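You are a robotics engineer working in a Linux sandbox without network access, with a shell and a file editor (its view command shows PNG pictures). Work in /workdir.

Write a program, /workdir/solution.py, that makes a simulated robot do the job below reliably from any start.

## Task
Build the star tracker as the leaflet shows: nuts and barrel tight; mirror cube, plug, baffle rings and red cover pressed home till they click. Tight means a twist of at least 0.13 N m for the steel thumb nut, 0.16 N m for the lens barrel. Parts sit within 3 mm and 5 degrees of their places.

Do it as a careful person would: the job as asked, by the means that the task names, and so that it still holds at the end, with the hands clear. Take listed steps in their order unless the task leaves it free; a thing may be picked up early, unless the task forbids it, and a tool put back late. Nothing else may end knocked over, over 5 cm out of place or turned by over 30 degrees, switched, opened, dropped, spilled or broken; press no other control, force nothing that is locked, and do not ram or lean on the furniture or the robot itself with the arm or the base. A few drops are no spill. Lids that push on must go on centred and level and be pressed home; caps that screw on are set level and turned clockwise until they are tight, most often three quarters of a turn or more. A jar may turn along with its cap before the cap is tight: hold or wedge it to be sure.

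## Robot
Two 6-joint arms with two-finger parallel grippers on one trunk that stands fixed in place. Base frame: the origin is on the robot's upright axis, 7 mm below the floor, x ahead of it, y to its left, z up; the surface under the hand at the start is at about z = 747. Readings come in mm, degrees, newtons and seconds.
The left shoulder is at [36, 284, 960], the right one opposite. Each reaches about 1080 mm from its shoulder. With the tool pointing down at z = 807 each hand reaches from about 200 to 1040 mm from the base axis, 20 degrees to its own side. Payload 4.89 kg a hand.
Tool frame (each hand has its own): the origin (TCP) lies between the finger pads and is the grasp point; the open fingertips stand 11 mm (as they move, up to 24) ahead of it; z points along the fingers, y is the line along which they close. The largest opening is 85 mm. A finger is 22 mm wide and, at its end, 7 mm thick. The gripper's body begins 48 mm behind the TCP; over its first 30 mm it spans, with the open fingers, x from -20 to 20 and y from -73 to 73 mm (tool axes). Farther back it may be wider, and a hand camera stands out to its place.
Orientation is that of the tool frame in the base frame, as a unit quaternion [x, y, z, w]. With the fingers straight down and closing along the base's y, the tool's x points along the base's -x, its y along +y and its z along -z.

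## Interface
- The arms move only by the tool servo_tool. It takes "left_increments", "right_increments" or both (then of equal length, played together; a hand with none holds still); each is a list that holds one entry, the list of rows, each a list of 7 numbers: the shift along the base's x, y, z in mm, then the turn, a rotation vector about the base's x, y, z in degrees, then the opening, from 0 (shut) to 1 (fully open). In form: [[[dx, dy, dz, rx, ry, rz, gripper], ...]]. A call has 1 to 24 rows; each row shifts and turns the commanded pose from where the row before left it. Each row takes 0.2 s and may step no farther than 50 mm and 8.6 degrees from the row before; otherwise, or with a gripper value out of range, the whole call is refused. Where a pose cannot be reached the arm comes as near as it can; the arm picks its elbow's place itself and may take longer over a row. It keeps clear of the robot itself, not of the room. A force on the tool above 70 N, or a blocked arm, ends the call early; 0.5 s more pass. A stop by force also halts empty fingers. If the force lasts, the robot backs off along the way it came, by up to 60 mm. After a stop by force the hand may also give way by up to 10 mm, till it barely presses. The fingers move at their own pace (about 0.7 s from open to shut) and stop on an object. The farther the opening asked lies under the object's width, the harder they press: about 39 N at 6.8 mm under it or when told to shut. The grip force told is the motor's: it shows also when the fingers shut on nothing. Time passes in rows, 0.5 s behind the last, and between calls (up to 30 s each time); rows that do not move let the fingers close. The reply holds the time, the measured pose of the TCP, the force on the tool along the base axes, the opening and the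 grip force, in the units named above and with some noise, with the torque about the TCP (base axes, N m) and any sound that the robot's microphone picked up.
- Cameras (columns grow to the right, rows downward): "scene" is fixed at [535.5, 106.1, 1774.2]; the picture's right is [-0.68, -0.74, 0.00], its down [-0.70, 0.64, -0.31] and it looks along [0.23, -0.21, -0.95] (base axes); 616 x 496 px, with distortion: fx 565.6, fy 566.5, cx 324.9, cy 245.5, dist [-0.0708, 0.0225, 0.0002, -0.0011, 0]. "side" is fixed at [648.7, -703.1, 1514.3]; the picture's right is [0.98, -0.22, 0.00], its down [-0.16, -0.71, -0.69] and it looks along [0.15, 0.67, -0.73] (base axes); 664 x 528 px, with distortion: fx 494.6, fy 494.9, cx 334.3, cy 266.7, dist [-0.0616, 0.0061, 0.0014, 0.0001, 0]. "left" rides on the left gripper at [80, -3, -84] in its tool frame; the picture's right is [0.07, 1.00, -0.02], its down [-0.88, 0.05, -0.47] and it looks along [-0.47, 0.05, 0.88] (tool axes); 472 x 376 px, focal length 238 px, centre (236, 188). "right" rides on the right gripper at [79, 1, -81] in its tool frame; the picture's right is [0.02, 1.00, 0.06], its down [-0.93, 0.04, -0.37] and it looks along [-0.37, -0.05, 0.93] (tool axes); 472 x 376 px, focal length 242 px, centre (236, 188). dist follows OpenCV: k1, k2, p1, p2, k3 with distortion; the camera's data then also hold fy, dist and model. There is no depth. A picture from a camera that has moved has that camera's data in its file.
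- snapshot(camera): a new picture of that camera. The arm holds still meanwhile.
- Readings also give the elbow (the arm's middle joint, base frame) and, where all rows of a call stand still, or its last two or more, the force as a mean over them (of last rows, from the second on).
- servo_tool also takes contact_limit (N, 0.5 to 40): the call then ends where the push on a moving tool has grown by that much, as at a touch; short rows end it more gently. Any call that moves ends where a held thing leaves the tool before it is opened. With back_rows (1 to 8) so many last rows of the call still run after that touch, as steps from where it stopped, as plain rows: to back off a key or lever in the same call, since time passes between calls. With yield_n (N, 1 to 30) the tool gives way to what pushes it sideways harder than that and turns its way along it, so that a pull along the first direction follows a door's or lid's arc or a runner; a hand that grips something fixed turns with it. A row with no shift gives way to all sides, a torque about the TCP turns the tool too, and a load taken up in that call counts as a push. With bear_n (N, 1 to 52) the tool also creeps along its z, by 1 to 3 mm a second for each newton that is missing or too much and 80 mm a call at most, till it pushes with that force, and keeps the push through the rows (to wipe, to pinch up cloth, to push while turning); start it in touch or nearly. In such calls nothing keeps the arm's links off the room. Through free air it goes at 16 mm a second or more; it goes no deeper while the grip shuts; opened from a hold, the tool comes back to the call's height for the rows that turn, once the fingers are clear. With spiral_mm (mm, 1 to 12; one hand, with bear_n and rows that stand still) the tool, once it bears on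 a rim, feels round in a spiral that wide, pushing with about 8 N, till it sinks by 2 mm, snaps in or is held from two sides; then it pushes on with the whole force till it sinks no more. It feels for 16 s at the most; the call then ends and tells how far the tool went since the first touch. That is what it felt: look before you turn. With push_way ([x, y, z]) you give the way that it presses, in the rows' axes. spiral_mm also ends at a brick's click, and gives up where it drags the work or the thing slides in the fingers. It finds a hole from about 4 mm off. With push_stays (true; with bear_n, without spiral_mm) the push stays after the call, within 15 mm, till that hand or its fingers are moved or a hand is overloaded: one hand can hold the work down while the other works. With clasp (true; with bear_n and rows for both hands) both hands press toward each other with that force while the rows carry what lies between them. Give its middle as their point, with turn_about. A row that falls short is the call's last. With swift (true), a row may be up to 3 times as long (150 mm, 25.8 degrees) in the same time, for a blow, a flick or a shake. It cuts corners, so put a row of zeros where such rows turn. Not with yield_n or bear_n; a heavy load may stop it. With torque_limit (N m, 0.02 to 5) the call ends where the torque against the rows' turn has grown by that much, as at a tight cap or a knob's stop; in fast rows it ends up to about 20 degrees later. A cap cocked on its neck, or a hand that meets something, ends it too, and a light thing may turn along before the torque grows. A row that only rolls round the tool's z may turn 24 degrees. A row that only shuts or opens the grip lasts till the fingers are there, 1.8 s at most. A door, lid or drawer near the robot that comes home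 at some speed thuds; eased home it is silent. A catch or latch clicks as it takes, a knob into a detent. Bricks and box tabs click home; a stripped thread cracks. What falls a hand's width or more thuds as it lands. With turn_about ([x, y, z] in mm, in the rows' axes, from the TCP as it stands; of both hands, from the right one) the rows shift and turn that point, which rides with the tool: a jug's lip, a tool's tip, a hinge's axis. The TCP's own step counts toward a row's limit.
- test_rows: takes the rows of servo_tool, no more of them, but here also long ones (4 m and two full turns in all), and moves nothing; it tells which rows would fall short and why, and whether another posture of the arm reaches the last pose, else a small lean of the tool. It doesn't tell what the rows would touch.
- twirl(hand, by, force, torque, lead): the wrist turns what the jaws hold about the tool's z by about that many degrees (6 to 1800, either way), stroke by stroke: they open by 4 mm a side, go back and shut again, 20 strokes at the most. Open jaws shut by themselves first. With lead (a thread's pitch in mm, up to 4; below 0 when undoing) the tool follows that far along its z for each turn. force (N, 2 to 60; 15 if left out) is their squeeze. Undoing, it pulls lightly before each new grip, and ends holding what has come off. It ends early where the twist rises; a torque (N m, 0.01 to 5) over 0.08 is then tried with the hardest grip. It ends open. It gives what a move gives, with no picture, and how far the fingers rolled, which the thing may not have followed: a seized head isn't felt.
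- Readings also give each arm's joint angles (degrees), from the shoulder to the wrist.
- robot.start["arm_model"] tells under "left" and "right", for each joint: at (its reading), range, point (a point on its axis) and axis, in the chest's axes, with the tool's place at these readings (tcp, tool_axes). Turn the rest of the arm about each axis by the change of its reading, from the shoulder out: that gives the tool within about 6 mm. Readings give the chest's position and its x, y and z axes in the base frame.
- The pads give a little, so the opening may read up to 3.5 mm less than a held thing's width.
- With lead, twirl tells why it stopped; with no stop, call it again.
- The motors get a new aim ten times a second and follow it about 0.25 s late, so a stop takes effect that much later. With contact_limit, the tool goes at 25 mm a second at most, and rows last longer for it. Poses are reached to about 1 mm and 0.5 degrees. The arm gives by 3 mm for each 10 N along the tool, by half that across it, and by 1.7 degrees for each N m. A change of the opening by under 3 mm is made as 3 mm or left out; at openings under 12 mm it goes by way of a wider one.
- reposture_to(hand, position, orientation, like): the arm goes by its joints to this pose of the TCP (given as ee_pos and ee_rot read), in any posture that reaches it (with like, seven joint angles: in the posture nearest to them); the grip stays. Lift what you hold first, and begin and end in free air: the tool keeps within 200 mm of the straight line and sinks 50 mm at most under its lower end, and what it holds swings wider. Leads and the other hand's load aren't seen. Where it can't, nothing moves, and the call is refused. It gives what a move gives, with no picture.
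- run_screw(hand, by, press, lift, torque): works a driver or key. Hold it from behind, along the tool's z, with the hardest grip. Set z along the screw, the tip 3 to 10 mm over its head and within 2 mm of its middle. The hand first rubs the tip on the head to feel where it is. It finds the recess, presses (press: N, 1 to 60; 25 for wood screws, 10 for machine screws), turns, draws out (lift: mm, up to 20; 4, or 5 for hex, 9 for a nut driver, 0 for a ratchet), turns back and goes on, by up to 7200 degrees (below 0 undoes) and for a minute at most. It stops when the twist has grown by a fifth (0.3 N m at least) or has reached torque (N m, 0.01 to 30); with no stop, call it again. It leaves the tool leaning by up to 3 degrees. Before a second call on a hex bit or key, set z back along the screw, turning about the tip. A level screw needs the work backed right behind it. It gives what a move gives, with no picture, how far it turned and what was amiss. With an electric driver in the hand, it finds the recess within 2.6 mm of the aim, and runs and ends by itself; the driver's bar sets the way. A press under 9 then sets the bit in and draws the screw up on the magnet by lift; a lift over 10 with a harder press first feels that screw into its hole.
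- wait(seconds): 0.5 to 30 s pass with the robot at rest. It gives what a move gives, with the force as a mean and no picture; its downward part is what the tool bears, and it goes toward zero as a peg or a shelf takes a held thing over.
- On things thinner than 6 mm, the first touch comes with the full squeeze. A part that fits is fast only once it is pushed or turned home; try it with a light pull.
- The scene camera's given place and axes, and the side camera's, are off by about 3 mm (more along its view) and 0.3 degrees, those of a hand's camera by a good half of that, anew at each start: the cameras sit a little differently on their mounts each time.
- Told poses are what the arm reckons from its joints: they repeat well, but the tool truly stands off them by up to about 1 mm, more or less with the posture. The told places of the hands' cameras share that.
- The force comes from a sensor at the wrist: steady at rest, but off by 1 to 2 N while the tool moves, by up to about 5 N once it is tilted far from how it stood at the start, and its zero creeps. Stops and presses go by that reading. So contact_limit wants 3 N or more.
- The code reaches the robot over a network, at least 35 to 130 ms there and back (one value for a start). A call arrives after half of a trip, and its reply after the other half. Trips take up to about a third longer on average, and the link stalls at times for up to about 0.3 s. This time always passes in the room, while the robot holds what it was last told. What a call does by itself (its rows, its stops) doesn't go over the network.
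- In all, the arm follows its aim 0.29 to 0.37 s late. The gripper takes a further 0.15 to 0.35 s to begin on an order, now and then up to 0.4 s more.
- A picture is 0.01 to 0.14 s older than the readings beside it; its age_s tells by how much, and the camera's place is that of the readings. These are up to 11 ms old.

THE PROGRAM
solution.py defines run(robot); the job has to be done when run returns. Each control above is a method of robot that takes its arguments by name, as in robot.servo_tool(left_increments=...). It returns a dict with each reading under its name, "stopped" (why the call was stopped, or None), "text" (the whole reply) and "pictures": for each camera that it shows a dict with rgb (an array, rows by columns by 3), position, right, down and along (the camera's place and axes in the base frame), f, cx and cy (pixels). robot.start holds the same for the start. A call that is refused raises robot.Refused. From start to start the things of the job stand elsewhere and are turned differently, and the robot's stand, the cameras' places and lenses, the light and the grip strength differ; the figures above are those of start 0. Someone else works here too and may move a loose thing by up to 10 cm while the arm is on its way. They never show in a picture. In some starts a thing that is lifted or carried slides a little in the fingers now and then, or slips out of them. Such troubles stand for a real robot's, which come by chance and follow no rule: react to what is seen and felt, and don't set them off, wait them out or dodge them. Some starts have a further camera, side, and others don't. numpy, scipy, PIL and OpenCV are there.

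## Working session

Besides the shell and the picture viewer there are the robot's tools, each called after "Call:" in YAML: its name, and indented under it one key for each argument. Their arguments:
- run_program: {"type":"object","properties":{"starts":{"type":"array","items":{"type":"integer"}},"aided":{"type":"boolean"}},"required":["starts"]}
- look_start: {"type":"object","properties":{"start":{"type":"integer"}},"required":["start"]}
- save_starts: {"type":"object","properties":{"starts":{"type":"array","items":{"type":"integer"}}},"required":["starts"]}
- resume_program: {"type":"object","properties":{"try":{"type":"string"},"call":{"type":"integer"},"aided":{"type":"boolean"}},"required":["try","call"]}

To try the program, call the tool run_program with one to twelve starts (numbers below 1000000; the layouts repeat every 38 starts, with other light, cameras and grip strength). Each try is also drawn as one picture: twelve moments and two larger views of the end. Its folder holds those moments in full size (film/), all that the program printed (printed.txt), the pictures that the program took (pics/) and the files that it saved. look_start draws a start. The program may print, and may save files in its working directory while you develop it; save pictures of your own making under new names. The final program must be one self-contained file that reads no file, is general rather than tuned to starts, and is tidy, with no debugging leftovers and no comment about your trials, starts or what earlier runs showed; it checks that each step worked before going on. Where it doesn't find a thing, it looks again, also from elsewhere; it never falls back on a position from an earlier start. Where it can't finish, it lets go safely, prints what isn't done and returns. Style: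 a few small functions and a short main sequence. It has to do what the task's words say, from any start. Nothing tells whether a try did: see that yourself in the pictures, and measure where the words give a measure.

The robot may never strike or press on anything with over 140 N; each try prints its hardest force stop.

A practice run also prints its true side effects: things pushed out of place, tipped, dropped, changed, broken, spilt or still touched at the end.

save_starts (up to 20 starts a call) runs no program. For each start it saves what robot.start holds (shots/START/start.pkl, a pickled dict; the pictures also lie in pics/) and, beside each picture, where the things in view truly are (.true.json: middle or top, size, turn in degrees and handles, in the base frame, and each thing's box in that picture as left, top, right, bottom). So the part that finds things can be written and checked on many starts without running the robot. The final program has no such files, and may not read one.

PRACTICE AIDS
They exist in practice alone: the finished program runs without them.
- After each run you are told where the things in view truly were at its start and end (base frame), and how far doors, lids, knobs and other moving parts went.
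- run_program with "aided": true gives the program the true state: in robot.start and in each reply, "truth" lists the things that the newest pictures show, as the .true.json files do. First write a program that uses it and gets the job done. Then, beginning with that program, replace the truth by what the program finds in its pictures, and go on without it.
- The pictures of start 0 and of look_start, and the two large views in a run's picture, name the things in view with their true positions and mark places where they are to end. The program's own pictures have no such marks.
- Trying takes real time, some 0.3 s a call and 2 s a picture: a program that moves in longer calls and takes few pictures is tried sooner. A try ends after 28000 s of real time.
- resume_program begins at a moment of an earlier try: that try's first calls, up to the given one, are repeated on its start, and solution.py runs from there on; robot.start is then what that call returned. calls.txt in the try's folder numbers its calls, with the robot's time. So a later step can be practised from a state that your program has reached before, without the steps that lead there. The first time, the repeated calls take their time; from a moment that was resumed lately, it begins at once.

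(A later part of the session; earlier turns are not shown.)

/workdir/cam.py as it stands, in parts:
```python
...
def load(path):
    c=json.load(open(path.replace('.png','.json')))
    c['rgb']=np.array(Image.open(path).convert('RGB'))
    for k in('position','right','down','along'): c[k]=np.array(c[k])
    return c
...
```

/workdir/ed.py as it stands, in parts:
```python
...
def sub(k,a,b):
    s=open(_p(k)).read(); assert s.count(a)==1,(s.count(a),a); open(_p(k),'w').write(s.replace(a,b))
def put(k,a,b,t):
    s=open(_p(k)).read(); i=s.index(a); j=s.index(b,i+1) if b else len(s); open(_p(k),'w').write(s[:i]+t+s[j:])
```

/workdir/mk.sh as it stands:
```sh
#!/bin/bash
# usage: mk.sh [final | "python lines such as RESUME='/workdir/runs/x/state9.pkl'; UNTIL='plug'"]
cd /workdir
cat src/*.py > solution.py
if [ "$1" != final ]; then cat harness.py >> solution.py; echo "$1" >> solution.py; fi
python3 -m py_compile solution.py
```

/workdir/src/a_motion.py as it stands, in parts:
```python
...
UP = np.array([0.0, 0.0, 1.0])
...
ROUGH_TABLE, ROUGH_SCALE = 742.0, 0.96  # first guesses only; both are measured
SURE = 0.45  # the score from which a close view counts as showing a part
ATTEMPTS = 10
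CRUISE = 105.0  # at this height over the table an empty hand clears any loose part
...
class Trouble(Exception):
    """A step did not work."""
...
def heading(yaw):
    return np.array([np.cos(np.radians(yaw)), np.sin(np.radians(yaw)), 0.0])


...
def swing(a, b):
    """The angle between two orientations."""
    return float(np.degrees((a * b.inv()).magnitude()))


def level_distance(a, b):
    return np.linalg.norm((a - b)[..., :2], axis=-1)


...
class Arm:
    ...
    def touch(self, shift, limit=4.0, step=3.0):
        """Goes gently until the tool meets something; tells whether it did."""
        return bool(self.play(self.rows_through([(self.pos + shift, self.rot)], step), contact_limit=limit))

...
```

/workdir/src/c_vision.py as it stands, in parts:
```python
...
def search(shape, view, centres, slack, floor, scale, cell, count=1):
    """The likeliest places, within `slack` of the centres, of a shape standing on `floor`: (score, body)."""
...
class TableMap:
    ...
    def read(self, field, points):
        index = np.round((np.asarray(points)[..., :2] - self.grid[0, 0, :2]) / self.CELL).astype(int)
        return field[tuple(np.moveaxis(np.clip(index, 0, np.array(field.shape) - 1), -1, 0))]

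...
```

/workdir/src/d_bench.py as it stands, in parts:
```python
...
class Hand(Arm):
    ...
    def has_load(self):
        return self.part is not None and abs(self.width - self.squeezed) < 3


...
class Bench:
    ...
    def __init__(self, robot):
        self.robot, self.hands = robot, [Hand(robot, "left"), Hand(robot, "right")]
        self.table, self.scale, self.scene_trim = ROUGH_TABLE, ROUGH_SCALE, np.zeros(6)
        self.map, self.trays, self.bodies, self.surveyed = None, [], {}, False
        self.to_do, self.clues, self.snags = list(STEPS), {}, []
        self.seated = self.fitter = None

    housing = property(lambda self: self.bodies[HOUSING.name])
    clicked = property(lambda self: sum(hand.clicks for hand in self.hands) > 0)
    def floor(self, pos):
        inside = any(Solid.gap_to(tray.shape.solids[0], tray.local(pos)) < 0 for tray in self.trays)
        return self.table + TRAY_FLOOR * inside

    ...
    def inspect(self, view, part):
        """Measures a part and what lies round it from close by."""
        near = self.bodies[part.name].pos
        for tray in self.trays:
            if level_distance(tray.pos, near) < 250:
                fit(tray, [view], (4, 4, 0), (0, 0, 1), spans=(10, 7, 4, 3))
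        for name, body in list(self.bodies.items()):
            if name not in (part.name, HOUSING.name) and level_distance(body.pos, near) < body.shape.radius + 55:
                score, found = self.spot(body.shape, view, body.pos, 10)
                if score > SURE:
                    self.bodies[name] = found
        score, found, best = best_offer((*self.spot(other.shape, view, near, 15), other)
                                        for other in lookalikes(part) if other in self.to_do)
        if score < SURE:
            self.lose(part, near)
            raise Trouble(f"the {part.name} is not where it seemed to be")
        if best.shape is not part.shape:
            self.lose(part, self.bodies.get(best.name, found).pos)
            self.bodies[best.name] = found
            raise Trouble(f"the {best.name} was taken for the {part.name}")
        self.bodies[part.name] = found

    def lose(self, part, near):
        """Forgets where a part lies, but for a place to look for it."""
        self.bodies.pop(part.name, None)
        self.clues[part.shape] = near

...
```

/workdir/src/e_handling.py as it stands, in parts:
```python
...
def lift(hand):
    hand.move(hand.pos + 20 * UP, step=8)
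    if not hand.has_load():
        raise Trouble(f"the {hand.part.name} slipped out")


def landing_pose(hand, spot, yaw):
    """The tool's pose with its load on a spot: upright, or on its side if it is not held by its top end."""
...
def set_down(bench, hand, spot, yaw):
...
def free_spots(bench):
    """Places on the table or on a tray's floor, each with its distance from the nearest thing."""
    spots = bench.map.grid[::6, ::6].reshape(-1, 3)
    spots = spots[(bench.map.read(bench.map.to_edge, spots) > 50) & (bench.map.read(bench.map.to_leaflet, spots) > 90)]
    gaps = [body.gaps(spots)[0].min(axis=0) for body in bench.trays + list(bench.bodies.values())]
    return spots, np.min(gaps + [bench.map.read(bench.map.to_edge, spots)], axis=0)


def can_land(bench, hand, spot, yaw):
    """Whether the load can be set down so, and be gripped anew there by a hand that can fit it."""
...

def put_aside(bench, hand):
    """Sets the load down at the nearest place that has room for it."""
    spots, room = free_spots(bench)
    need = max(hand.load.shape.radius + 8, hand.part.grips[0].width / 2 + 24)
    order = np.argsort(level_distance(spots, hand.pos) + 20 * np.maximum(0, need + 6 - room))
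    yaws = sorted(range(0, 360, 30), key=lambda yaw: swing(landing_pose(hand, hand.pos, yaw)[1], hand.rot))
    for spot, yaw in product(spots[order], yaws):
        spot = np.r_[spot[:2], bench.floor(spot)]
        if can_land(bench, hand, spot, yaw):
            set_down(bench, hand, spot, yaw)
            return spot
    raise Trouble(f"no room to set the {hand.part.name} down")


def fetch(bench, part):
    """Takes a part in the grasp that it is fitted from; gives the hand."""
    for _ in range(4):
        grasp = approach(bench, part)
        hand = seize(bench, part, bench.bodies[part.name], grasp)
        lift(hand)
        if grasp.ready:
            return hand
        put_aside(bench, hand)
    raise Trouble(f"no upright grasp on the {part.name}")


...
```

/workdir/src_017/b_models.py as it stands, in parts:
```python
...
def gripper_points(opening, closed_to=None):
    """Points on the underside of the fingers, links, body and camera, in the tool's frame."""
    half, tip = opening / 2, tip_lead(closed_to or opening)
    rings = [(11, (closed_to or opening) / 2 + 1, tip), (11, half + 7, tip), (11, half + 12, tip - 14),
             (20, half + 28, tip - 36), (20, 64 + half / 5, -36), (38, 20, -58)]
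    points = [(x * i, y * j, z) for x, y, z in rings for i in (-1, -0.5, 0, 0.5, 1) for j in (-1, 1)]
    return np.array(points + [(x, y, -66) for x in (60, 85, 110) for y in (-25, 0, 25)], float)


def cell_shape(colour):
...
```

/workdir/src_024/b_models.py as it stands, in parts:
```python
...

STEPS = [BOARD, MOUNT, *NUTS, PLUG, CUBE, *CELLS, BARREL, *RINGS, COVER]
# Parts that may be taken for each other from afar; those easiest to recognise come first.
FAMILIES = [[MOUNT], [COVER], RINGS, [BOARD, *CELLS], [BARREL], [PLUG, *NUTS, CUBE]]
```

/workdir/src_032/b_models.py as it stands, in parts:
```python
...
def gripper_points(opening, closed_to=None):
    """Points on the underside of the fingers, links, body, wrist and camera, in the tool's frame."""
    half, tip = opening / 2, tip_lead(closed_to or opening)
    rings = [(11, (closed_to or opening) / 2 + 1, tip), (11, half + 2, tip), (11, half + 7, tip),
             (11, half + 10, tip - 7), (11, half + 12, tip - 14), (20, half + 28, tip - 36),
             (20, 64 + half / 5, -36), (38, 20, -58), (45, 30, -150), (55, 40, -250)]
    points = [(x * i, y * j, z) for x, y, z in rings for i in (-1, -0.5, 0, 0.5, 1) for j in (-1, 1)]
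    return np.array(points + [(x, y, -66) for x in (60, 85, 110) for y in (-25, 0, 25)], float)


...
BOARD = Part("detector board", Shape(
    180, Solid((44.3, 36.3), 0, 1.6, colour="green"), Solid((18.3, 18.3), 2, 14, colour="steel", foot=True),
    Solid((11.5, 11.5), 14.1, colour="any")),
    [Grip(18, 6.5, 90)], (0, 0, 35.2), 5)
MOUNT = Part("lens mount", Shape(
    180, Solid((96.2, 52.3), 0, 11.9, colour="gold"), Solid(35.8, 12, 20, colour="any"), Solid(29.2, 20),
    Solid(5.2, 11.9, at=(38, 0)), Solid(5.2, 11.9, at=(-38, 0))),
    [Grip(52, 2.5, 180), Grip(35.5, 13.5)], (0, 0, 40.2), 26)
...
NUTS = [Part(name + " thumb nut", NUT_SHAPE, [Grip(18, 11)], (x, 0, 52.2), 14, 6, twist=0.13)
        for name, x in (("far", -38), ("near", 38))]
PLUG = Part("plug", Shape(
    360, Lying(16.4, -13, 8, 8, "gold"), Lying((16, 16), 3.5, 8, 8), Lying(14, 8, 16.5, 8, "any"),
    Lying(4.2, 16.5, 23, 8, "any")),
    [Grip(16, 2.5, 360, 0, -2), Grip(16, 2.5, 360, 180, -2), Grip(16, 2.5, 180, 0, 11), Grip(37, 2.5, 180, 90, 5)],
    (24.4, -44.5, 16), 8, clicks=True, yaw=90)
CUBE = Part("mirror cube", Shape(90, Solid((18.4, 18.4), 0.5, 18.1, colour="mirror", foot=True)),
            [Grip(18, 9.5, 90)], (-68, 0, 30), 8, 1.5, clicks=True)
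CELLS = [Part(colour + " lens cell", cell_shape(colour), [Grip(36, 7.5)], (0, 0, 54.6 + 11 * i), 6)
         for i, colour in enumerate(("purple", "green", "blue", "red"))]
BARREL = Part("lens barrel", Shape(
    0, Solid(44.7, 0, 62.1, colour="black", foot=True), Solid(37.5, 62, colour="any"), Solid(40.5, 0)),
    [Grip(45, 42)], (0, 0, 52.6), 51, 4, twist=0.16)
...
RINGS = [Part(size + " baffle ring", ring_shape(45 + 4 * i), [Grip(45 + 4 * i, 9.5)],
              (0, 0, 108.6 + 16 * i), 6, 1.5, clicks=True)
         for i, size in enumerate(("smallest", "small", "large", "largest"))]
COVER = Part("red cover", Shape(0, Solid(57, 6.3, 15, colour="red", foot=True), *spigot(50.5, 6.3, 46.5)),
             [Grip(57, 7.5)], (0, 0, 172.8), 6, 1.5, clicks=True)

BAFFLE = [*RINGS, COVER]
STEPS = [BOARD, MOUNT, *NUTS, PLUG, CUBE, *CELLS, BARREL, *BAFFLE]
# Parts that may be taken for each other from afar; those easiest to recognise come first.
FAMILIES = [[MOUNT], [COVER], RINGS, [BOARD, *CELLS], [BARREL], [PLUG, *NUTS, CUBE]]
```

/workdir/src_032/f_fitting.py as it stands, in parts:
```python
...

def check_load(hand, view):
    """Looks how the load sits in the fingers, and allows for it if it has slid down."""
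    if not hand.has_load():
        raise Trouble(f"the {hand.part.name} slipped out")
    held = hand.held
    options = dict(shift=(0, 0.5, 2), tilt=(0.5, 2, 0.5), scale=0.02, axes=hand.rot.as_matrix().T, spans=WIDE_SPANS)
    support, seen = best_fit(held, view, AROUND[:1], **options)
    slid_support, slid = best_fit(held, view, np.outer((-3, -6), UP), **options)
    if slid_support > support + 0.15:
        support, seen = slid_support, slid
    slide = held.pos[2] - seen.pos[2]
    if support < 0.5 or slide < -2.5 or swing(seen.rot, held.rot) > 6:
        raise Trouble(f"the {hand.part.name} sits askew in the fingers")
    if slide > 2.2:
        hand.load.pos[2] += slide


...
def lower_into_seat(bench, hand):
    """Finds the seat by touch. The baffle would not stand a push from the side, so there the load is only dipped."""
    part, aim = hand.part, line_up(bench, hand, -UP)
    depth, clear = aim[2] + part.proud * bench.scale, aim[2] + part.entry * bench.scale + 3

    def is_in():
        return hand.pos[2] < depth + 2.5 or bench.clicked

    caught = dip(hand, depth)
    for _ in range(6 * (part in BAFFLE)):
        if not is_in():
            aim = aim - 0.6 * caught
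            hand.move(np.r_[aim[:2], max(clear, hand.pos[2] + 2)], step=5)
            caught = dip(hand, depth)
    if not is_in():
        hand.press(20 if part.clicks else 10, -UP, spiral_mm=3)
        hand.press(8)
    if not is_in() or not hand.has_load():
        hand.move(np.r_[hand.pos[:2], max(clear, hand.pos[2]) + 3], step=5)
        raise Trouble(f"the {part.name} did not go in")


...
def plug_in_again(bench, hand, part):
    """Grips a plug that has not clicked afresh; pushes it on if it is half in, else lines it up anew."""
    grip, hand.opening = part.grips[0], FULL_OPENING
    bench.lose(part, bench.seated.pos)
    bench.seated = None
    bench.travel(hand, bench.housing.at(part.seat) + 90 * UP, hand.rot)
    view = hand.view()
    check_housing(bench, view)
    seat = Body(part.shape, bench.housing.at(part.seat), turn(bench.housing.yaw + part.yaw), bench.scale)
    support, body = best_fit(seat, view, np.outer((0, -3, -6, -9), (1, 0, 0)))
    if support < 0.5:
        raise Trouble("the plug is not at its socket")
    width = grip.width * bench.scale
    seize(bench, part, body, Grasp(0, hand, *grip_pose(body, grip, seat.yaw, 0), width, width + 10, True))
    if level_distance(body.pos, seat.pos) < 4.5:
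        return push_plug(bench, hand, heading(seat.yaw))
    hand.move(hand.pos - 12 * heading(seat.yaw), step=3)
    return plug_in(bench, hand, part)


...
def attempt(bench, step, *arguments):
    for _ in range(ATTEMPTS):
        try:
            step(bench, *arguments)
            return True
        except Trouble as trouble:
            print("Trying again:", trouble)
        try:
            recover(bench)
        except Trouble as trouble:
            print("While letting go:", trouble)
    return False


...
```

View /workdir/runs/033_start173/film.png

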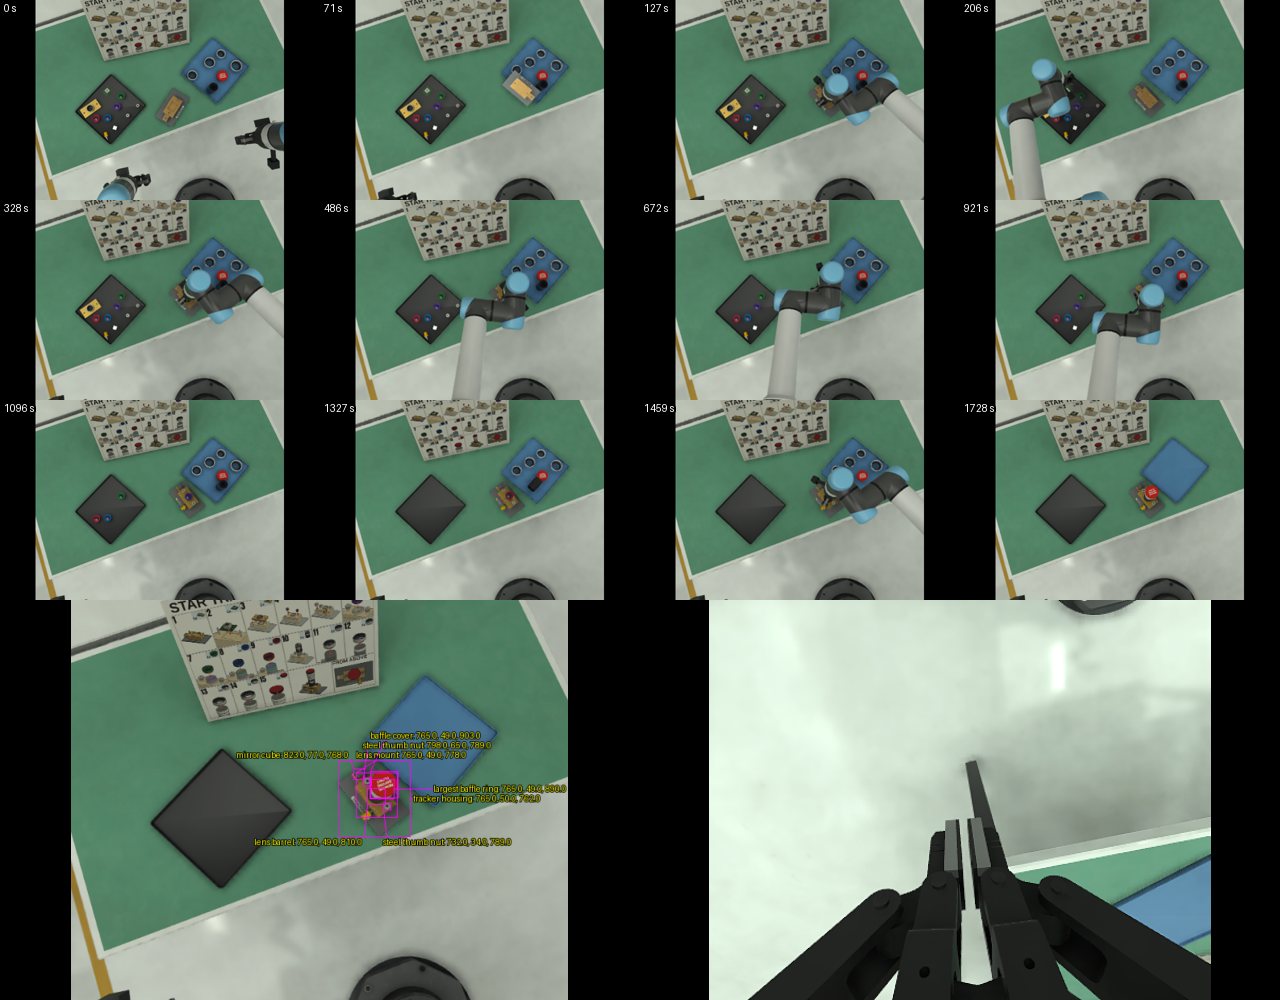

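```bash
cd /workdir && python3 - <<'E'
import glob,re,collections,numpy as np
R=collections.defaultdict(list)
v=lambda s:np.array([float(x) for x in s.split()])
for f in sorted(glob.glob('runs/0[23]*_start*/out.txt')):
    run=f.split('/')[1]
    if run<'025': continue
    T=open(f).read().split('\n'); cur=None
    for i,l in enumerate(T):
        m=re.search(r'===== (.*) \d\d:',l)
        if m: cur=m.group(1)
        if 'spiral_mm' in l:
            m=re.search(r'dip .\[(.*?)\].*-> \[(.*?)\]',T[i-1])
            if not m: continue
            p=v(re.search(r'press .\[(.*?)\]',l).group(1)); d=(p-v(m.group(1)))[:2]; c=v(m.group(2))[:2]
            R[cur].append(round(float(-c@d),1))
for k in R: print(k,R[k])
E
```

```text
detector board [-0.4, 1.3, -3.7, -0.1, -0.1, 0.3, 4.7, 2.2, -0.2, 4.7, 0.7, -7.0, -2.4, -1.3, -3.6, -4.5, -1.7, 1.0, -0.0, -1.1, -5.1, -0.9, 1.3, -1.9, -1.0, 1.5, 4.1]
purple lens cell [-0.6, -0.1, 3.6, 0.4, 1.9, -0.1, 1.6, 2.3, 0.2, 4.1]
lens mount [0.5, -1.3, 1.8, 2.5, -0.1]
mirror cube [-0.5, 0.1, -0.3, -2.9, -5.6, -0.5, -5.9, 0.2, 0.8, 0.1, -4.2, 0.1, -6.0]
green lens cell [4.7, -4.6]
lens barrel [0.9]
```

```bash
cd /workdir && cat > /tmp/e.py <<'E'
from ed import *
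sub('a','''SURE = 0.45  # the score from which a close view counts as showing a part
''','''SURE, LIKELY = 0.45, 0.32  # scores from which a close view counts as showing a part: at first, and when trying again
''')
sub('b','''             (20, 64 + half / 5, -36), (38, 20, -58), (45, 30, -150), (55, 40, -250)]
    points = [(x * i, y * j, z) for x, y, z in rings for i in (-1, -0.5, 0, 0.5, 1) for j in (-1, 1)]
''','''             (20, 64 + half / 5, -36), (38, 20, -58)]
    points = [(x * i, y * j, z) for x, y, z in rings for i in (-1, -0.5, 0, 0.5, 1) for j in (-1, 1)]
    points += [radius * heading(angle) - back * UP for angle in range(0, 360, 30)
               for radius, back in ((52, 85), (52, 115), (54, 150), (60, 200), (66, 250))]
''')
sub('b','''BAFFLE = [*RINGS, COVER]
STEPS = [BOARD, MOUNT, *NUTS, PLUG, CUBE, *CELLS, BARREL, *BAFFLE]
''','''STEPS = [BOARD, MOUNT, *NUTS, PLUG, CUBE, *CELLS, BARREL, *RINGS, COVER]
INSERTS = [BOARD, *CELLS, *RINGS, COVER]  # these go into a hollow, and may catch on its rim
''')
sub('d','''        self.seated = self.fitter = None

''','''        self.seated, self.fitter, self.pass_mark = None, None, SURE

''')
sub('d','''        if score < SURE:
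            self.lose(part, near)''','''        if score < self.pass_mark:
            self.lose(part, near)''')
sub('f','''def check_load(hand, view):''','''def check_load(hand, view, pass_mark):''')
sub('f','''    if support < 0.5 or slide''','''    if support < pass_mark or slide''')
sub('f','''        check_load(hand, view)''','''        check_load(hand, view, bench.pass_mark)''')
sub('f','''    """Finds the seat by touch. The baffle would not stand a push from the side, so there the load is only dipped."""''',
'''    """Finds the seat by touch: by dips that step off the rim where the load has caught, else in a spiral."""''')
sub('f','''part in BAFFLE''','''part in INSERTS''')
sub('f','''    if support < 0.5:
        raise Trouble("the plug is not at its socket")''','''    if support < SURE:
        raise Trouble("the plug is not at its socket")''')
sub('f','''    for _ in range(ATTEMPTS):
        try:''','''    for count in range(ATTEMPTS):
        bench.pass_mark = LIKELY if count else SURE
        try:''')
put('e','def put_aside(bench, hand):','def fetch(bench, part):','''def landing_place(bench, hand, blocked):
    """The nearest place that has room for the load, away from the blocked ones: (spot, yaw)."""
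    spots, room = free_spots(bench)
    need = max(hand.load.shape.radius + 8, hand.part.grips[0].width / 2 + 24)
    order = np.argsort(level_distance(spots, hand.pos) + 20 * np.maximum(0, need + 6 - room))
    yaws = sorted(range(0, 360, 30), key=lambda yaw: swing(landing_pose(hand, hand.pos, yaw)[1], hand.rot))
    for spot, yaw in product(spots[order], yaws):
        spot = np.r_[spot[:2], bench.floor(spot)]
        if all(level_distance(spot, other) > 50 for other in blocked) and can_land(bench, hand, spot, yaw):
            return spot, yaw
    raise Trouble(f"no room to set the {hand.part.name} down")


def put_aside(bench, hand):
    """Sets the load down where there is room for it; gives the spot."""
    blocked = []
    while True:
        spot, yaw = landing_place(bench, hand, blocked)
        try:
            set_down(bench, hand, spot, yaw)
            return spot
        except Trouble:
            if not hand.has_load() or len(blocked) > 2:
                raise
        blocked.append(spot)
        lift(hand)


''')
E
cat ed.py; PYTHONPATH=. python3 /tmp/e.py; grep -n "BAFFLE" src/*.py *.py | grep -v solution; sed -n '/^def landing_place/,/^def backing_pose/p' src/e_handling.py; awk 'length>120{print FILENAME": "FNR}' src/*.py
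```

```text
"""tiny edit helpers: sub(file letter, old, new), put(file letter, first marker, end marker, text)"""
import glob
def _p(k): return glob.glob(f'/workdir/src/{k}_*.py')[0] if len(k)==1 else '/workdir/'+k
def sub(k,a,b):
    s=open(_p(k)).read(); assert s.count(a)==1,(s.count(a),a); open(_p(k),'w').write(s.replace(a,b))
def put(k,a,b,t):
    s=open(_p(k)).read(); i=s.index(a); j=s.index(b,i+1) if b else len(s); open(_p(k),'w').write(s[:i]+t+s[j:])
def landing_place(bench, hand, blocked):
    """The nearest place that has room for the load, away from the blocked ones: (spot, yaw)."""
    spots, room = free_spots(bench)
    need = max(hand.load.shape.radius + 8, hand.part.grips[0].width / 2 + 24)
    order = np.argsort(level_distance(spots, hand.pos) + 20 * np.maximum(0, need + 6 - room))
    yaws = sorted(range(0, 360, 30), key=lambda yaw: swing(landing_pose(hand, hand.pos, yaw)[1], hand.rot))
    for spot, yaw in product(spots[order], yaws):
        spot = np.r_[spot[:2], bench.floor(spot)]
        if all(level_distance(spot, other) > 50 for other in blocked) and can_land(bench, hand, spot, yaw):
            return spot, yaw
    raise Trouble(f"no room to set the {hand.part.name} down")


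def put_aside(bench, hand):
    """Sets the load down where there is room for it; gives the spot."""
    blocked = []
    while True:
        spot, yaw = landing_place(bench, hand, blocked)
        try:
            set_down(bench, hand, spot, yaw)
            return spot
        except Trouble:
            if not hand.has_load() or len(blocked) > 2:
                raise
        blocked.append(spot)
        lift(hand)


def fetch(bench, part):
    """Takes a part in the grasp that it is fitted from; gives the hand."""
    for _ in range(4):
        grasp = approach(bench, part)
        hand = seize(bench, part, bench.bodies[part.name], grasp)
        lift(hand)
        if grasp.ready:
            return hand
        put_aside(bench, hand)
    raise Trouble(f"no upright grasp on the {part.name}")


# ---------------------------------------------------------------- setting up

def backing_pose(housing, gap):
```

```bash
cd /workdir
./mk.sh "DROP_RATE=0.12" && cat drops2.py >> solution.py && python3 -m py_compile solution.py
```

```text
(no output)
```

Call:
run_program:
  starts: [178,173,179,180,181,182,183,184,185,186]

```text
start 178: the program ran to its end; ended at 1122 s after 568 calls; force stops 0; side effects: none; picture: runs/034_start178/film.png
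truly, at the start (base frame, mm): tracker housing middle [720.0, 166.0, 769.0], turned -166.0 degrees; detector board middle [905.0, 346.0, 749.0], turned 88.0 degrees; lens mount middle [847.0, 482.0, 751.0], turned 102.0 degrees; purple lens cell middle [823.0, 310.0, 749.0], turned 51.0 degrees; green lens cell middle [749.0, 429.0, 749.0], turned -142.0 degrees; blue lens cell middle [797.0, 405.0, 749.0], turned 119.0 degrees; red lens cell middle [753.0, 486.0, 749.0], turned 13.0 degrees; steel thumb nut middle [734.0, 305.0, 751.0], turned -84.0 degrees; steel thumb nut middle [724.0, 332.0, 751.0], turned -59.0 degrees; lens barrel middle [725.0, 22.0, 771.0], turned -18.0 degrees; smallest baffle ring middle [849.0, -202.0, 752.0], turned -145.0 degrees; small baffle ring middle [845.0, -115.0, 752.0], turned 107.0 degrees; large baffle ring middle [723.0, -72.0, 752.0], turned -73.0 degrees; largest baffle ring middle [699.0, -189.0, 752.0], turned -23.0 degrees; baffle cover middle [851.0, 1.0, 749.0], turned -171.0 degrees; mirror cube middle [684.0, 393.0, 750.0], turned 170.0 degrees
truly, at the end (base frame, mm): tracker housing middle [691.0, 141.0, 769.0], turned 179.0 degrees; detector board middle [691.0, 141.0, 778.0], turned -1.0 degrees; lens mount middle [691.0, 141.0, 785.0], turned -2.0 degrees; purple lens cell middle [691.0, 141.0, 798.0], turned 96.0 degrees; green lens cell middle [691.0, 141.0, 808.0], turned -146.0 degrees; blue lens cell middle [691.0, 141.0, 819.0], turned 118.0 degrees; red lens cell middle [691.0, 141.0, 829.0], turned -4.0 degrees; steel thumb nut middle [727.0, 140.0, 796.0], turned -62.0 degrees; steel thumb nut middle [655.0, 142.0, 796.0], turned -93.0 degrees; lens barrel middle [691.0, 141.0, 817.0], turned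 180.0 degrees; smallest baffle ring middle [691.0, 141.0, 852.0], turned 153.0 degrees; small baffle ring middle [691.0, 141.0, 867.0], turned 106.0 degrees; large baffle ring middle [691.0, 141.0, 882.0], turned -88.0 degrees; largest baffle ring middle [691.0, 141.0, 898.0], turned -99.0 degrees; baffle cover middle [691.0, 141.0, 910.0], turned 114.0 degrees; mirror cube middle [756.0, 140.0, 775.0], turned 179.0 degrees
left arm was stopped in row 8 (left hand): the held thing left the tool | The star tracker is built. |

start 173: the program ran to its end; ended at 1393 s after 656 calls; force stops 0; side effects: none; picture: runs/034_start173/film.png
truly, at the start (base frame, mm): tracker housing middle [739.0, 127.0, 762.0], turned -44.0 degrees; detector board middle [882.0, 418.0, 741.0], turned 123.0 degrees; lens mount middle [813.0, 510.0, 744.0], turned -65.0 degrees; purple lens cell middle [795.0, 385.0, 742.0], turned 73.0 degrees; green lens cell middle [841.0, 357.0, 742.0], turned -59.0 degrees; blue lens cell middle [751.0, 437.0, 742.0], turned 30.0 degrees; red lens cell middle [759.0, 490.0, 742.0], turned 114.0 degrees; steel thumb nut middle [779.0, 287.0, 743.0], turned -132.0 degrees; steel thumb nut middle [743.0, 342.0, 743.0], turned 103.0 degrees; lens barrel middle [786.0, -74.0, 764.0], turned 65.0 degrees; smallest baffle ring middle [949.0, -162.0, 745.0], turned -38.0 degrees; small baffle ring middle [871.0, 1.0, 745.0], turned -52.0 degrees; large baffle ring middle [917.0, -97.0, 745.0], turned -114.0 degrees; largest baffle ring middle [874.0, -220.0, 745.0], turned -156.0 degrees; baffle cover middle [840.0, -142.0, 742.0], turned 90.0 degrees; mirror cube middle [698.0, 411.0, 743.0], turned -119.0 degrees
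truly, at the end (base frame, mm): tracker housing middle [761.0, 52.0, 762.0], turned -153.0 degrees; detector board middle [761.0, 52.0, 770.0], turned 27.0 degrees; lens mount middle [761.0, 52.0, 778.0], turned 26.0 degrees; purple lens cell middle [761.0, 52.0, 790.0], turned 85.0 degrees; green lens cell middle [761.0, 52.0, 801.0], turned -46.0 degrees; blue lens cell middle [761.0, 52.0, 811.0], turned 23.0 degrees; red lens cell middle [761.0, 52.0, 822.0], turned 124.0 degrees; steel thumb nut middle [728.0, 36.0, 789.0], turned -99.0 degrees; steel thumb nut middle [793.0, 69.0, 789.0], turned -142.0 degrees; lens barrel middle [761.0, 52.0, 810.0], turned -12.0 degrees; smallest baffle ring middle [761.0, 52.0, 844.0], turned -11.0 degrees; small baffle ring middle [761.0, 52.0, 860.0], turned 34.0 degrees; large baffle ring middle [761.0, 52.0, 875.0], turned -102.0 degrees; largest baffle ring middle [761.0, 52.0, 890.0], turned -115.0 degrees; baffle cover middle [761.0, 52.0, 903.0], turned 101.0 degrees; mirror cube middle [819.0, 82.0, 768.0], turned -63.0 degrees
DROP lens mount | DROP far thumb nut | DROP blue lens cell | The star tracker is built. |

start 179: the program ran to its end; ended at 1202 s after 573 calls; force stops 0; side effects: none; picture: runs/034_start179/film.png
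truly, at the start (base frame, mm): tracker housing middle [885.0, -31.0, 772.0], turned -172.0 degrees; detector board middle [934.0, 140.0, 752.0], turned 67.0 degrees; lens mount middle [947.0, 247.0, 754.0], turned -96.0 degrees; purple lens cell middle [856.0, 127.0, 753.0], turned -112.0 degrees; green lens cell middle [860.0, 180.0, 753.0], turned 101.0 degrees; blue lens cell middle [848.0, 306.0, 753.0], turned -177.0 degrees; red lens cell middle [836.0, 259.0, 753.0], turned 108.0 degrees; steel thumb nut middle [770.0, 130.0, 754.0], turned -45.0 degrees; steel thumb nut middle [770.0, 232.0, 754.0], turned -77.0 degrees; lens barrel middle [807.0, -237.0, 774.0], turned -102.0 degrees; smallest baffle ring middle [819.0, -303.0, 755.0], turned 129.0 degrees; small baffle ring middle [944.0, -396.0, 755.0], turned -10.0 degrees; large baffle ring middle [917.0, -238.0, 755.0], turned -101.0 degrees; largest baffle ring middle [799.0, -390.0, 755.0], turned 101.0 degrees; baffle cover middle [940.0, -305.0, 753.0], turned 176.0 degrees; mirror cube middle [759.0, 199.0, 753.0], turned -53.0 degrees
truly, at the end (base frame, mm): tracker housing middle [758.0, -18.0, 772.0], turned 176.0 degrees; detector board middle [758.0, -18.0, 780.0], turned -4.0 degrees; lens mount middle [758.0, -18.0, 787.0], turned 176.0 degrees; purple lens cell middle [758.0, -18.0, 799.0], turned -42.0 degrees; green lens cell middle [758.0, -18.0, 809.0], turned 97.0 degrees; blue lens cell middle [758.0, -18.0, 820.0], turned 149.0 degrees; red lens cell middle [758.0, -18.0, 830.0], turned 104.0 degrees; steel thumb nut middle [793.0, -20.0, 798.0], turned -151.0 degrees; steel thumb nut middle [723.0, -15.0, 798.0], turned -113.0 degrees; lens barrel middle [758.0, -18.0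, 818.0], turned 161.0 degrees; smallest baffle ring middle [758.0, -18.0, 852.0], turned 125.0 degrees; small baffle ring middle [758.0, -18.0, 867.0], turned 15.0 degrees; large baffle ring middle [758.0, -18.0, 882.0], turned -105.0 degrees; largest baffle ring middle [758.0, -18.0, 897.0], turned 97.0 degrees; baffle cover middle [758.0, -18.0, 909.0], turned 172.0 degrees; mirror cube middle [821.0, -22.0, 777.0], turned -4.0 degrees
fingers met something beside the lens mount | The star tracker is built. |

start 180: the program ran to its end; ended at 1272 s after 589 calls; force stops 0; side effects: none; picture: runs/034_start180/film.png
truly, at the start (base frame, mm): tracker housing middle [887.0, -173.0, 779.0], turned 160.0 degrees; detector board middle [864.0, 47.0, 758.0], turned -134.0 degrees; lens mount middle [884.0, 203.0, 761.0], turned -114.0 degrees; purple lens cell middle [781.0, 58.0, 759.0], turned -162.0 degrees; green lens cell middle [790.0, 137.0, 759.0], turned -70.0 degrees; blue lens cell middle [822.0, 215.0, 759.0], turned 0.0 degrees; red lens cell middle [808.0, 294.0, 759.0], turned 35.0 degrees; steel thumb nut middle [706.0, 110.0, 761.0], turned 59.0 degrees; steel thumb nut middle [737.0, 132.0, 761.0], turned -82.0 degrees; lens barrel middle [702.0, -293.0, 781.0], turned 171.0 degrees; smallest baffle ring middle [802.0, -486.0, 762.0], turned -49.0 degrees; small baffle ring middle [711.0, -374.0, 762.0], turned -135.0 degrees; large baffle ring middle [807.0, -391.0, 762.0], turned -49.0 degrees; largest baffle ring middle [679.0, -469.0, 762.0], turned -174.0 degrees; baffle cover middle [783.0, -293.0, 759.0], turned -24.0 degrees; mirror cube middle [738.0, 226.0, 760.0], turned 0.0 degrees
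truly, at the end (base frame, mm): tracker housing middle [738.0, -47.0, 779.0], turned 174.0 degrees; detector board middle [738.0, -47.0, 788.0], turned 174.0 degrees; lens mount middle [737.0, -47.0, 795.0], turned 173.0 degrees; purple lens cell middle [738.0, -47.0, 808.0], turned 117.0 degrees; green lens cell middle [738.0, -47.0, 818.0], turned -77.0 degrees; blue lens cell middle [738.0, -47.0, 828.0], turned -6.0 degrees; red lens cell middle [738.0, -47.0, 839.0], turned 28.0 degrees; steel thumb nut middle [774.0, -51.0, 806.0], turned 63.0 degrees; steel thumb nut middle [702.0, -43.0, 806.0], turned -77.0 degrees; lens barrel middle [737.0, -47.0, 827.0], turned 110.0 degrees; smallest baffle ring middle [737.0, -47.0, 861.0], turned -13.0 degrees; small baffle ring middle [737.0, -47.0, 877.0], turned -142.0 degrees; large baffle ring middle [737.0, -47.0, 892.0], turned -41.0 degrees; largest baffle ring middle [737.0, -47.0, 907.0], turned -166.0 degrees; baffle cover middle [737.0, -47.0, 920.0], turned -31.0 degrees; mirror cube middle [802.0, -54.0, 785.0], turned -6.0 degrees
DROP lens mount | mirror cube is not where it seemed to be | DROP red lens cell | The star tracker is built. |

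start 181: the program ran to its end; ended at 1121 s after 565 calls; force stops 0; side effects: none; picture: runs/034_start181/film.png
truly, at the start (base frame, mm): tracker housing middle [691.0, 61.0, 766.0], turned -131.0 degrees; detector board middle [862.0, 245.0, 745.0], turned 88.0 degrees; lens mount middle [880.0, 392.0, 748.0], turned -96.0 degrees; purple lens cell middle [790.0, 246.0, 746.0], turned 140.0 degrees; green lens cell middle [789.0, 437.0, 746.0], turned 76.0 degrees; blue lens cell middle [770.0, 314.0, 746.0], turned -82.0 degrees; red lens cell middle [807.0, 358.0, 746.0], turned -141.0 degrees; steel thumb nut middle [712.0, 276.0, 748.0], turned -169.0 degrees; steel thumb nut middle [690.0, 320.0, 748.0], turned 97.0 degrees; lens barrel middle [774.0, -81.0, 768.0], turned -28.0 degrees; smallest baffle ring middle [752.0, -153.0, 749.0], turned 158.0 degrees; small baffle ring middle [910.0, -103.0, 749.0], turned -91.0 degrees; large baffle ring middle [858.0, -181.0, 749.0], turned -63.0 degrees; largest baffle ring middle [716.0, -241.0, 749.0], turned 145.0 degrees; baffle cover middle [836.0, -272.0, 746.0], turned 48.0 degrees; mirror cube middle [715.0, 353.0, 747.0], turned 83.0 degrees
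truly, at the end (base frame, mm): tracker housing middle [717.0, 59.0, 766.0], turned 171.0 degrees; detector board middle [717.0, 58.0, 774.0], turned -9.0 degrees; lens mount middle [717.0, 58.0, 782.0], turned 171.0 degrees; purple lens cell middle [717.0, 58.0, 794.0], turned 87.0 degrees; green lens cell middle [717.0, 58.0, 804.0], turned 8.0 degrees; blue lens cell middle [718.0, 58.0, 815.0], turned -91.0 degrees; red lens cell middle [718.0, 58.0, 825.0], turned -150.0 degrees; steel thumb nut middle [682.0, 64.0, 792.0], turned 34.0 degrees; steel thumb nut middle [753.0, 54.0, 792.0], turned -43.0 degrees; lens barrel middle [717.0, 58.0, 813.0], turned -50.0 degrees; smallest baffle ring middle [717.0, 58.0, 847.0], turned 180.0 degrees; small baffle ring middle [717.0, 58.0, 862.0], turned -175.0 degrees; large baffle ring middle [717.0, 58.0, 878.0], turned -71.0 degrees; largest baffle ring middle [717.0, 58.0, 893.0], turned 110.0 degrees; baffle cover middle [717.0, 58.0, 905.0], turned 9.0 degrees; mirror cube middle [781.0, 49.0, 771.0], turned 81.0 degrees
DROP near thumb nut | fingers missed the large baffle ring | The star tracker is built. |

start 182: the program ran to its end; ended at 1650 s after 732 calls; force stops 0; side effects: none; picture: runs/034_start182/film.png
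truly, at the start (base frame, mm): tracker housing middle [730.0, -8.0, 772.0], turned -43.0 degrees; detector board middle [847.0, 180.0, 751.0], turned 57.0 degrees; lens mount middle [789.0, 290.0, 754.0], turned -79.0 degrees; purple lens cell middle [722.0, 332.0, 752.0], turned -170.0 degrees; green lens cell middle [723.0, 265.0, 752.0], turned -123.0 degrees; blue lens cell middle [778.0, 152.0, 752.0], turned -105.0 degrees; red lens cell middle [751.0, 212.0, 752.0], turned 108.0 degrees; steel thumb nut middle [684.0, 136.0, 753.0], turned 15.0 degrees; steel thumb nut middle [673.0, 167.0, 753.0], turned 96.0 degrees; lens barrel middle [736.0, -225.0, 774.0], turned 87.0 degrees; smallest baffle ring middle [757.0, -327.0, 755.0], turned -125.0 degrees; small baffle ring middle [902.0, -366.0, 755.0], turned 44.0 degrees; large baffle ring middle [776.0, -392.0, 755.0], turned -30.0 degrees; largest baffle ring middle [869.0, -292.0, 755.0], turned 30.0 degrees; baffle cover middle [885.0, -206.0, 752.0], turned 23.0 degrees; mirror cube middle [643.0, 256.0, 753.0], turned 11.0 degrees
truly, at the end (base frame, mm): tracker housing middle [768.0, -14.0, 772.0], turned 175.0 degrees; detector board middle [768.0, -14.0, 781.0], turned -5.0 degrees; lens mount middle [769.0, -13.0, 789.0], turned -5.0 degrees; purple lens cell middle [769.0, -14.0, 802.0], turned -65.0 degrees; green lens cell middle [769.0, -14.0, 812.0], turned -128.0 degrees; blue lens cell middle [769.0, -14.0, 823.0], turned -50.0 degrees; red lens cell middle [769.0, -14.0, 834.0], turned 104.0 degrees; steel thumb nut middle [806.0, -17.0, 800.0], turned 4.0 degrees; steel thumb nut middle [731.0, -11.0, 800.0], turned 76.0 degrees; lens barrel middle [769.0, -13.0, 822.0], turned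 -112.0 degrees; smallest baffle ring middle [769.0, -13.0, 857.0], turned -110.0 degrees; small baffle ring middle [769.0, -13.0, 873.0], turned 39.0 degrees; large baffle ring middle [769.0, -13.0, 889.0], turned -35.0 degrees; largest baffle ring middle [769.0, -13.0, 904.0], turned 26.0 degrees; baffle cover middle [769.0, -13.0, 917.0], turned 4.0 degrees; mirror cube middle [835.0, -19.0, 778.0], turned 85.0 degrees
detector board is not where it seemed to be | DROP near thumb nut | DROP purple lens cell | The star tracker is built. |

start 183: the program ran to its end; ended at 1512 s after 700 calls; force stops 0; side effects: none; picture: runs/034_start183/film.png
truly, at the start (base frame, mm): tracker housing middle [680.0, -241.0, 772.0], turned -37.0 degrees; detector board middle [937.0, -55.0, 750.0], turned 113.0 degrees; lens mount middle [937.0, 90.0, 753.0], turned -94.0 degrees; purple lens cell middle [864.0, 55.0, 751.0], turned -28.0 degrees; green lens cell middle [843.0, -16.0, 751.0], turned -77.0 degrees; blue lens cell middle [859.0, 105.0, 751.0], turned -96.0 degrees; red lens cell middle [842.0, -85.0, 751.0], turned -64.0 degrees; steel thumb nut middle [793.0, 40.0, 753.0], turned -153.0 degrees; steel thumb nut middle [773.0, -8.0, 753.0], turned 41.0 degrees; lens barrel middle [708.0, -451.0, 774.0], turned -14.0 degrees; smallest baffle ring middle [691.0, -538.0, 754.0], turned -26.0 degrees; small baffle ring middle [810.0, -500.0, 754.0], turned 22.0 degrees; large baffle ring middle [752.0, -668.0, 754.0], turned -161.0 degrees; largest baffle ring middle [782.0, -607.0, 754.0], turned -32.0 degrees; baffle cover middle [663.0, -621.0, 751.0], turned -179.0 degrees; mirror cube middle [763.0, -70.0, 752.0], turned 131.0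 degrees
truly, at the end (base frame, mm): tracker housing middle [699.0, -187.0, 772.0], turned 180.0 degrees; detector board middle [699.0, -187.0, 781.0], turned 0.0 degrees; lens mount middle [699.0, -187.0, 788.0], turned 0.0 degrees; purple lens cell middle [699.0, -186.0, 801.0], turned 4.0 degrees; green lens cell middle [699.0, -186.0, 812.0], turned -62.0 degrees; blue lens cell middle [699.0, -186.0, 823.0], turned -96.0 degrees; red lens cell middle [699.0, -186.0, 834.0], turned -140.0 degrees; steel thumb nut middle [662.0, -187.0, 800.0], turned 79.0 degrees; steel thumb nut middle [737.0, -187.0, 800.0], turned -93.0 degrees; lens barrel middle [699.0, -187.0, 821.0], turned -23.0 degrees; smallest baffle ring middle [699.0, -187.0, 857.0], turned -12.0 degrees; small baffle ring middle [699.0, -187.0, 873.0], turned -26.0 degrees; large baffle ring middle [699.0, -187.0, 889.0], turned -176.0 degrees; largest baffle ring middle [699.0, -187.0, 905.0], turned -17.0 degrees; baffle cover middle [699.0, -187.0, 918.0], turned -149.0 degrees; mirror cube middle [766.0, -187.0, 778.0], turned 90.0 degrees
DROP plug | DROP purple lens cell | DROP lens barrel | largest baffle ring was taken for the smallest baffle ring | The star tracker is built. |

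start 184: the program ran to its end; ended at 1345 s after 619 calls; force stops 0; side effects: none; picture: runs/034_start184/film.png
truly, at the start (base frame, mm): tracker housing middle [764.0, 127.0, 773.0], turned -147.0 degrees; detector board middle [887.0, 393.0, 752.0], turned -176.0 degrees; lens mount middle [818.0, 498.0, 755.0], turned -46.0 degrees; purple lens cell middle [782.0, 428.0, 753.0], turned 41.0 degrees; green lens cell middle [826.0, 371.0, 753.0], turned 38.0 degrees; blue lens cell middle [870.0, 324.0, 753.0], turned -84.0 degrees; red lens cell middle [750.0, 483.0, 753.0], turned 135.0 degrees; steel thumb nut middle [773.0, 287.0, 755.0], turned 72.0 degrees; steel thumb nut middle [786.0, 321.0, 755.0], turned 2.0 degrees; lens barrel middle [793.0, -84.0, 775.0], turned 81.0 degrees; smallest baffle ring middle [1000.0, -214.0, 756.0], turned 93.0 degrees; small baffle ring middle [834.0, -188.0, 756.0], turned 137.0 degrees; large baffle ring middle [899.0, -41.0, 756.0], turned -91.0 degrees; largest baffle ring middle [875.0, -254.0, 756.0], turned 38.0 degrees; baffle cover middle [944.0, -131.0, 753.0], turned 98.0 degrees; mirror cube middle [715.0, 373.0, 754.0], turned -128.0 degrees
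truly, at the end (base frame, mm): tracker housing middle [777.0, 37.0, 773.0], turned -168.0 degrees; detector board middle [777.0, 37.0, 781.0], turned -168.0 degrees; lens mount middle [777.0, 37.0, 788.0], turned 11.0 degrees; purple lens cell middle [777.0, 37.0, 801.0], turned 34.0 degrees; green lens cell middle [777.0, 37.0, 811.0], turned 35.0 degrees; blue lens cell middle [777.0, 37.0, 821.0], turned -28.0 degrees; red lens cell middle [777.0, 37.0, 832.0], turned -134.0 degrees; steel thumb nut middle [742.0, 30.0, 799.0], turned -70.0 degrees; steel thumb nut middle [812.0, 44.0, 799.0], turned -172.0 degrees; lens barrel middle [777.0, 37.0, 820.0], turned 116.0 degrees; smallest baffle ring middle [777.0, 37.0, 854.0], turned 119.0 degrees; small baffle ring middle [777.0, 37.0, 869.0], turned 133.0 degrees; large baffle ring middle [777.0, 37.0, 884.0], turned -94.0 degrees; largest baffle ring middle [777.0, 37.0, 899.0], turned 49.0 degrees; baffle cover middle [777.0, 37.0, 912.0], turned 94.0 degrees; mirror cube middle [840.0, 50.0, 778.0], turned -168.0 degrees
DROP detector board | DROP lens mount | DROP red lens cell | The star tracker is built. |

start 185: the program ran to its end; ended at 1046 s after 533 calls; force stops 0; side effects: none; picture: runs/034_start185/film.png
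truly, at the start (base frame, mm): tracker housing middle [827.0, 12.0, 766.0], turned -95.0 degrees; detector board middle [956.0, 223.0, 745.0], turned -174.0 degrees; lens mount middle [992.0, 368.0, 748.0], turned -123.0 degrees; purple lens cell middle [908.0, 262.0, 746.0], turned -74.0 degrees; green lens cell middle [914.0, 410.0, 746.0], turned 83.0 degrees; blue lens cell middle [875.0, 219.0, 746.0], turned -124.0 degrees; red lens cell middle [909.0, 347.0, 746.0], turned -167.0 degrees; steel thumb nut middle [824.0, 244.0, 747.0], turned -17.0 degrees; steel thumb nut middle [832.0, 303.0, 747.0], turned -54.0 degrees; lens barrel middle [746.0, -164.0, 768.0], turned -148.0 degrees; smallest baffle ring middle [869.0, -141.0, 749.0], turned -155.0 degrees; small baffle ring middle [877.0, -325.0, 749.0], turned 37.0 degrees; large baffle ring middle [752.0, -260.0, 749.0], turned -64.0 degrees; largest baffle ring middle [842.0, -247.0, 749.0], turned 128.0 degrees; baffle cover middle [761.0, -342.0, 746.0], turned 142.0 degrees; mirror cube middle [821.0, 359.0, 747.0], turned -3.0 degrees
truly, at the end (base frame, mm): tracker housing middle [773.0, -38.0, 766.0], turned 176.0 degrees; detector board middle [774.0, -37.0, 775.0], turned 176.0 degrees; lens mount middle [773.0, -38.0, 783.0], turned 176.0 degrees; purple lens cell middle [773.0, -38.0, 796.0], turned -78.0 degrees; green lens cell middle [773.0, -38.0, 806.0], turned 33.0 degrees; blue lens cell middle [773.0, -38.0, 817.0], turned -128.0 degrees; red lens cell middle [773.0, -38.0, 828.0], turned -171.0 degrees; steel thumb nut middle [736.0, -35.0, 794.0], turned -15.0 degrees; steel thumb nut middle [810.0, -40.0, 794.0], turned -55.0 degrees; lens barrel middle [773.0, -38.0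, 816.0], turned -174.0 degrees; smallest baffle ring middle [773.0, -38.0, 851.0], turned -84.0 degrees; small baffle ring middle [773.0, -37.0, 866.0], turned 32.0 degrees; large baffle ring middle [773.0, -37.0, 882.0], turned -68.0 degrees; largest baffle ring middle [773.0, -37.0, 898.0], turned 124.0 degrees; baffle cover middle [773.0, -37.0, 910.0], turned 138.0 degrees; mirror cube middle [839.0, -42.0, 772.0], turned -4.0 degrees
The star tracker is built. |

start 186: the program ran to its end; ended at 1186 s after 596 calls; force stops 0; side effects: none; picture: runs/034_start186/film.png
truly, at the start (base frame, mm): tracker housing middle [809.0, -34.0, 780.0], turned 150.0 degrees; detector board middle [819.0, 153.0, 760.0], turned -106.0 degrees; lens mount middle [866.0, 244.0, 763.0], turned -111.0 degrees; purple lens cell middle [764.0, 135.0, 761.0], turned 144.0 degrees; green lens cell middle [761.0, 209.0, 761.0], turned 177.0 degrees; blue lens cell middle [806.0, 303.0, 761.0], turned 31.0 degrees; red lens cell middle [785.0, 261.0, 761.0], turned -51.0 degrees; steel thumb nut middle [653.0, 162.0, 762.0], turned 104.0 degrees; steel thumb nut middle [685.0, 232.0, 762.0], turned -133.0 degrees; lens barrel middle [811.0, -238.0, 782.0], turned -161.0 degrees; smallest baffle ring middle [863.0, -429.0, 764.0], turned -70.0 degrees; small baffle ring middle [803.0, -343.0, 764.0], turned -137.0 degrees; large baffle ring middle [953.0, -299.0, 764.0], turned 110.0 degrees; largest baffle ring middle [749.0, -410.0, 764.0], turned -44.0 degrees; baffle cover middle [887.0, -351.0, 761.0], turned 1.0 degrees; mirror cube middle [699.0, 298.0, 762.0], turned -77.0 degrees
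truly, at the end (base frame, mm): tracker housing middle [761.0, -14.0, 780.0], turned -180.0 degrees; detector board middle [761.0, -14.0, 789.0], turned -180.0 degrees; lens mount middle [760.0, -14.0, 796.0], turned -180.0 degrees; purple lens cell middle [761.0, -14.0, 809.0], turned 99.0 degrees; green lens cell middle [761.0, -14.0, 819.0], turned 177.0 degrees; blue lens cell middle [761.0, -14.0, 829.0], turned 1.0 degrees; red lens cell middle [761.0, -14.0, 839.0], turned -50.0 degrees; steel thumb nut middle [725.0, -15.0, 807.0], turned 95.0 degrees; steel thumb nut middle [796.0, -14.0, 807.0], turned 67.0 degrees; lens barrel middle [760.0, -14.0, 828.0], turned 34.0 degrees; smallest baffle ring middle [760.0, -14.0, 862.0], turned -69.0 degrees; small baffle ring middle [760.0, -14.0, 877.0], turned -138.0 degrees; large baffle ring middle [760.0, -14.0, 892.0], turned 95.0 degrees; largest baffle ring middle [760.0, -14.0, 907.0], turned -88.0 degrees; baffle cover middle [760.0, -14.0, 919.0], turned 1.0 degrees; mirror cube middle [824.0, -14.0, 786.0], turned -90.0 degrees
DROP far thumb nut | DROP green lens cell | The star tracker is built. |
```

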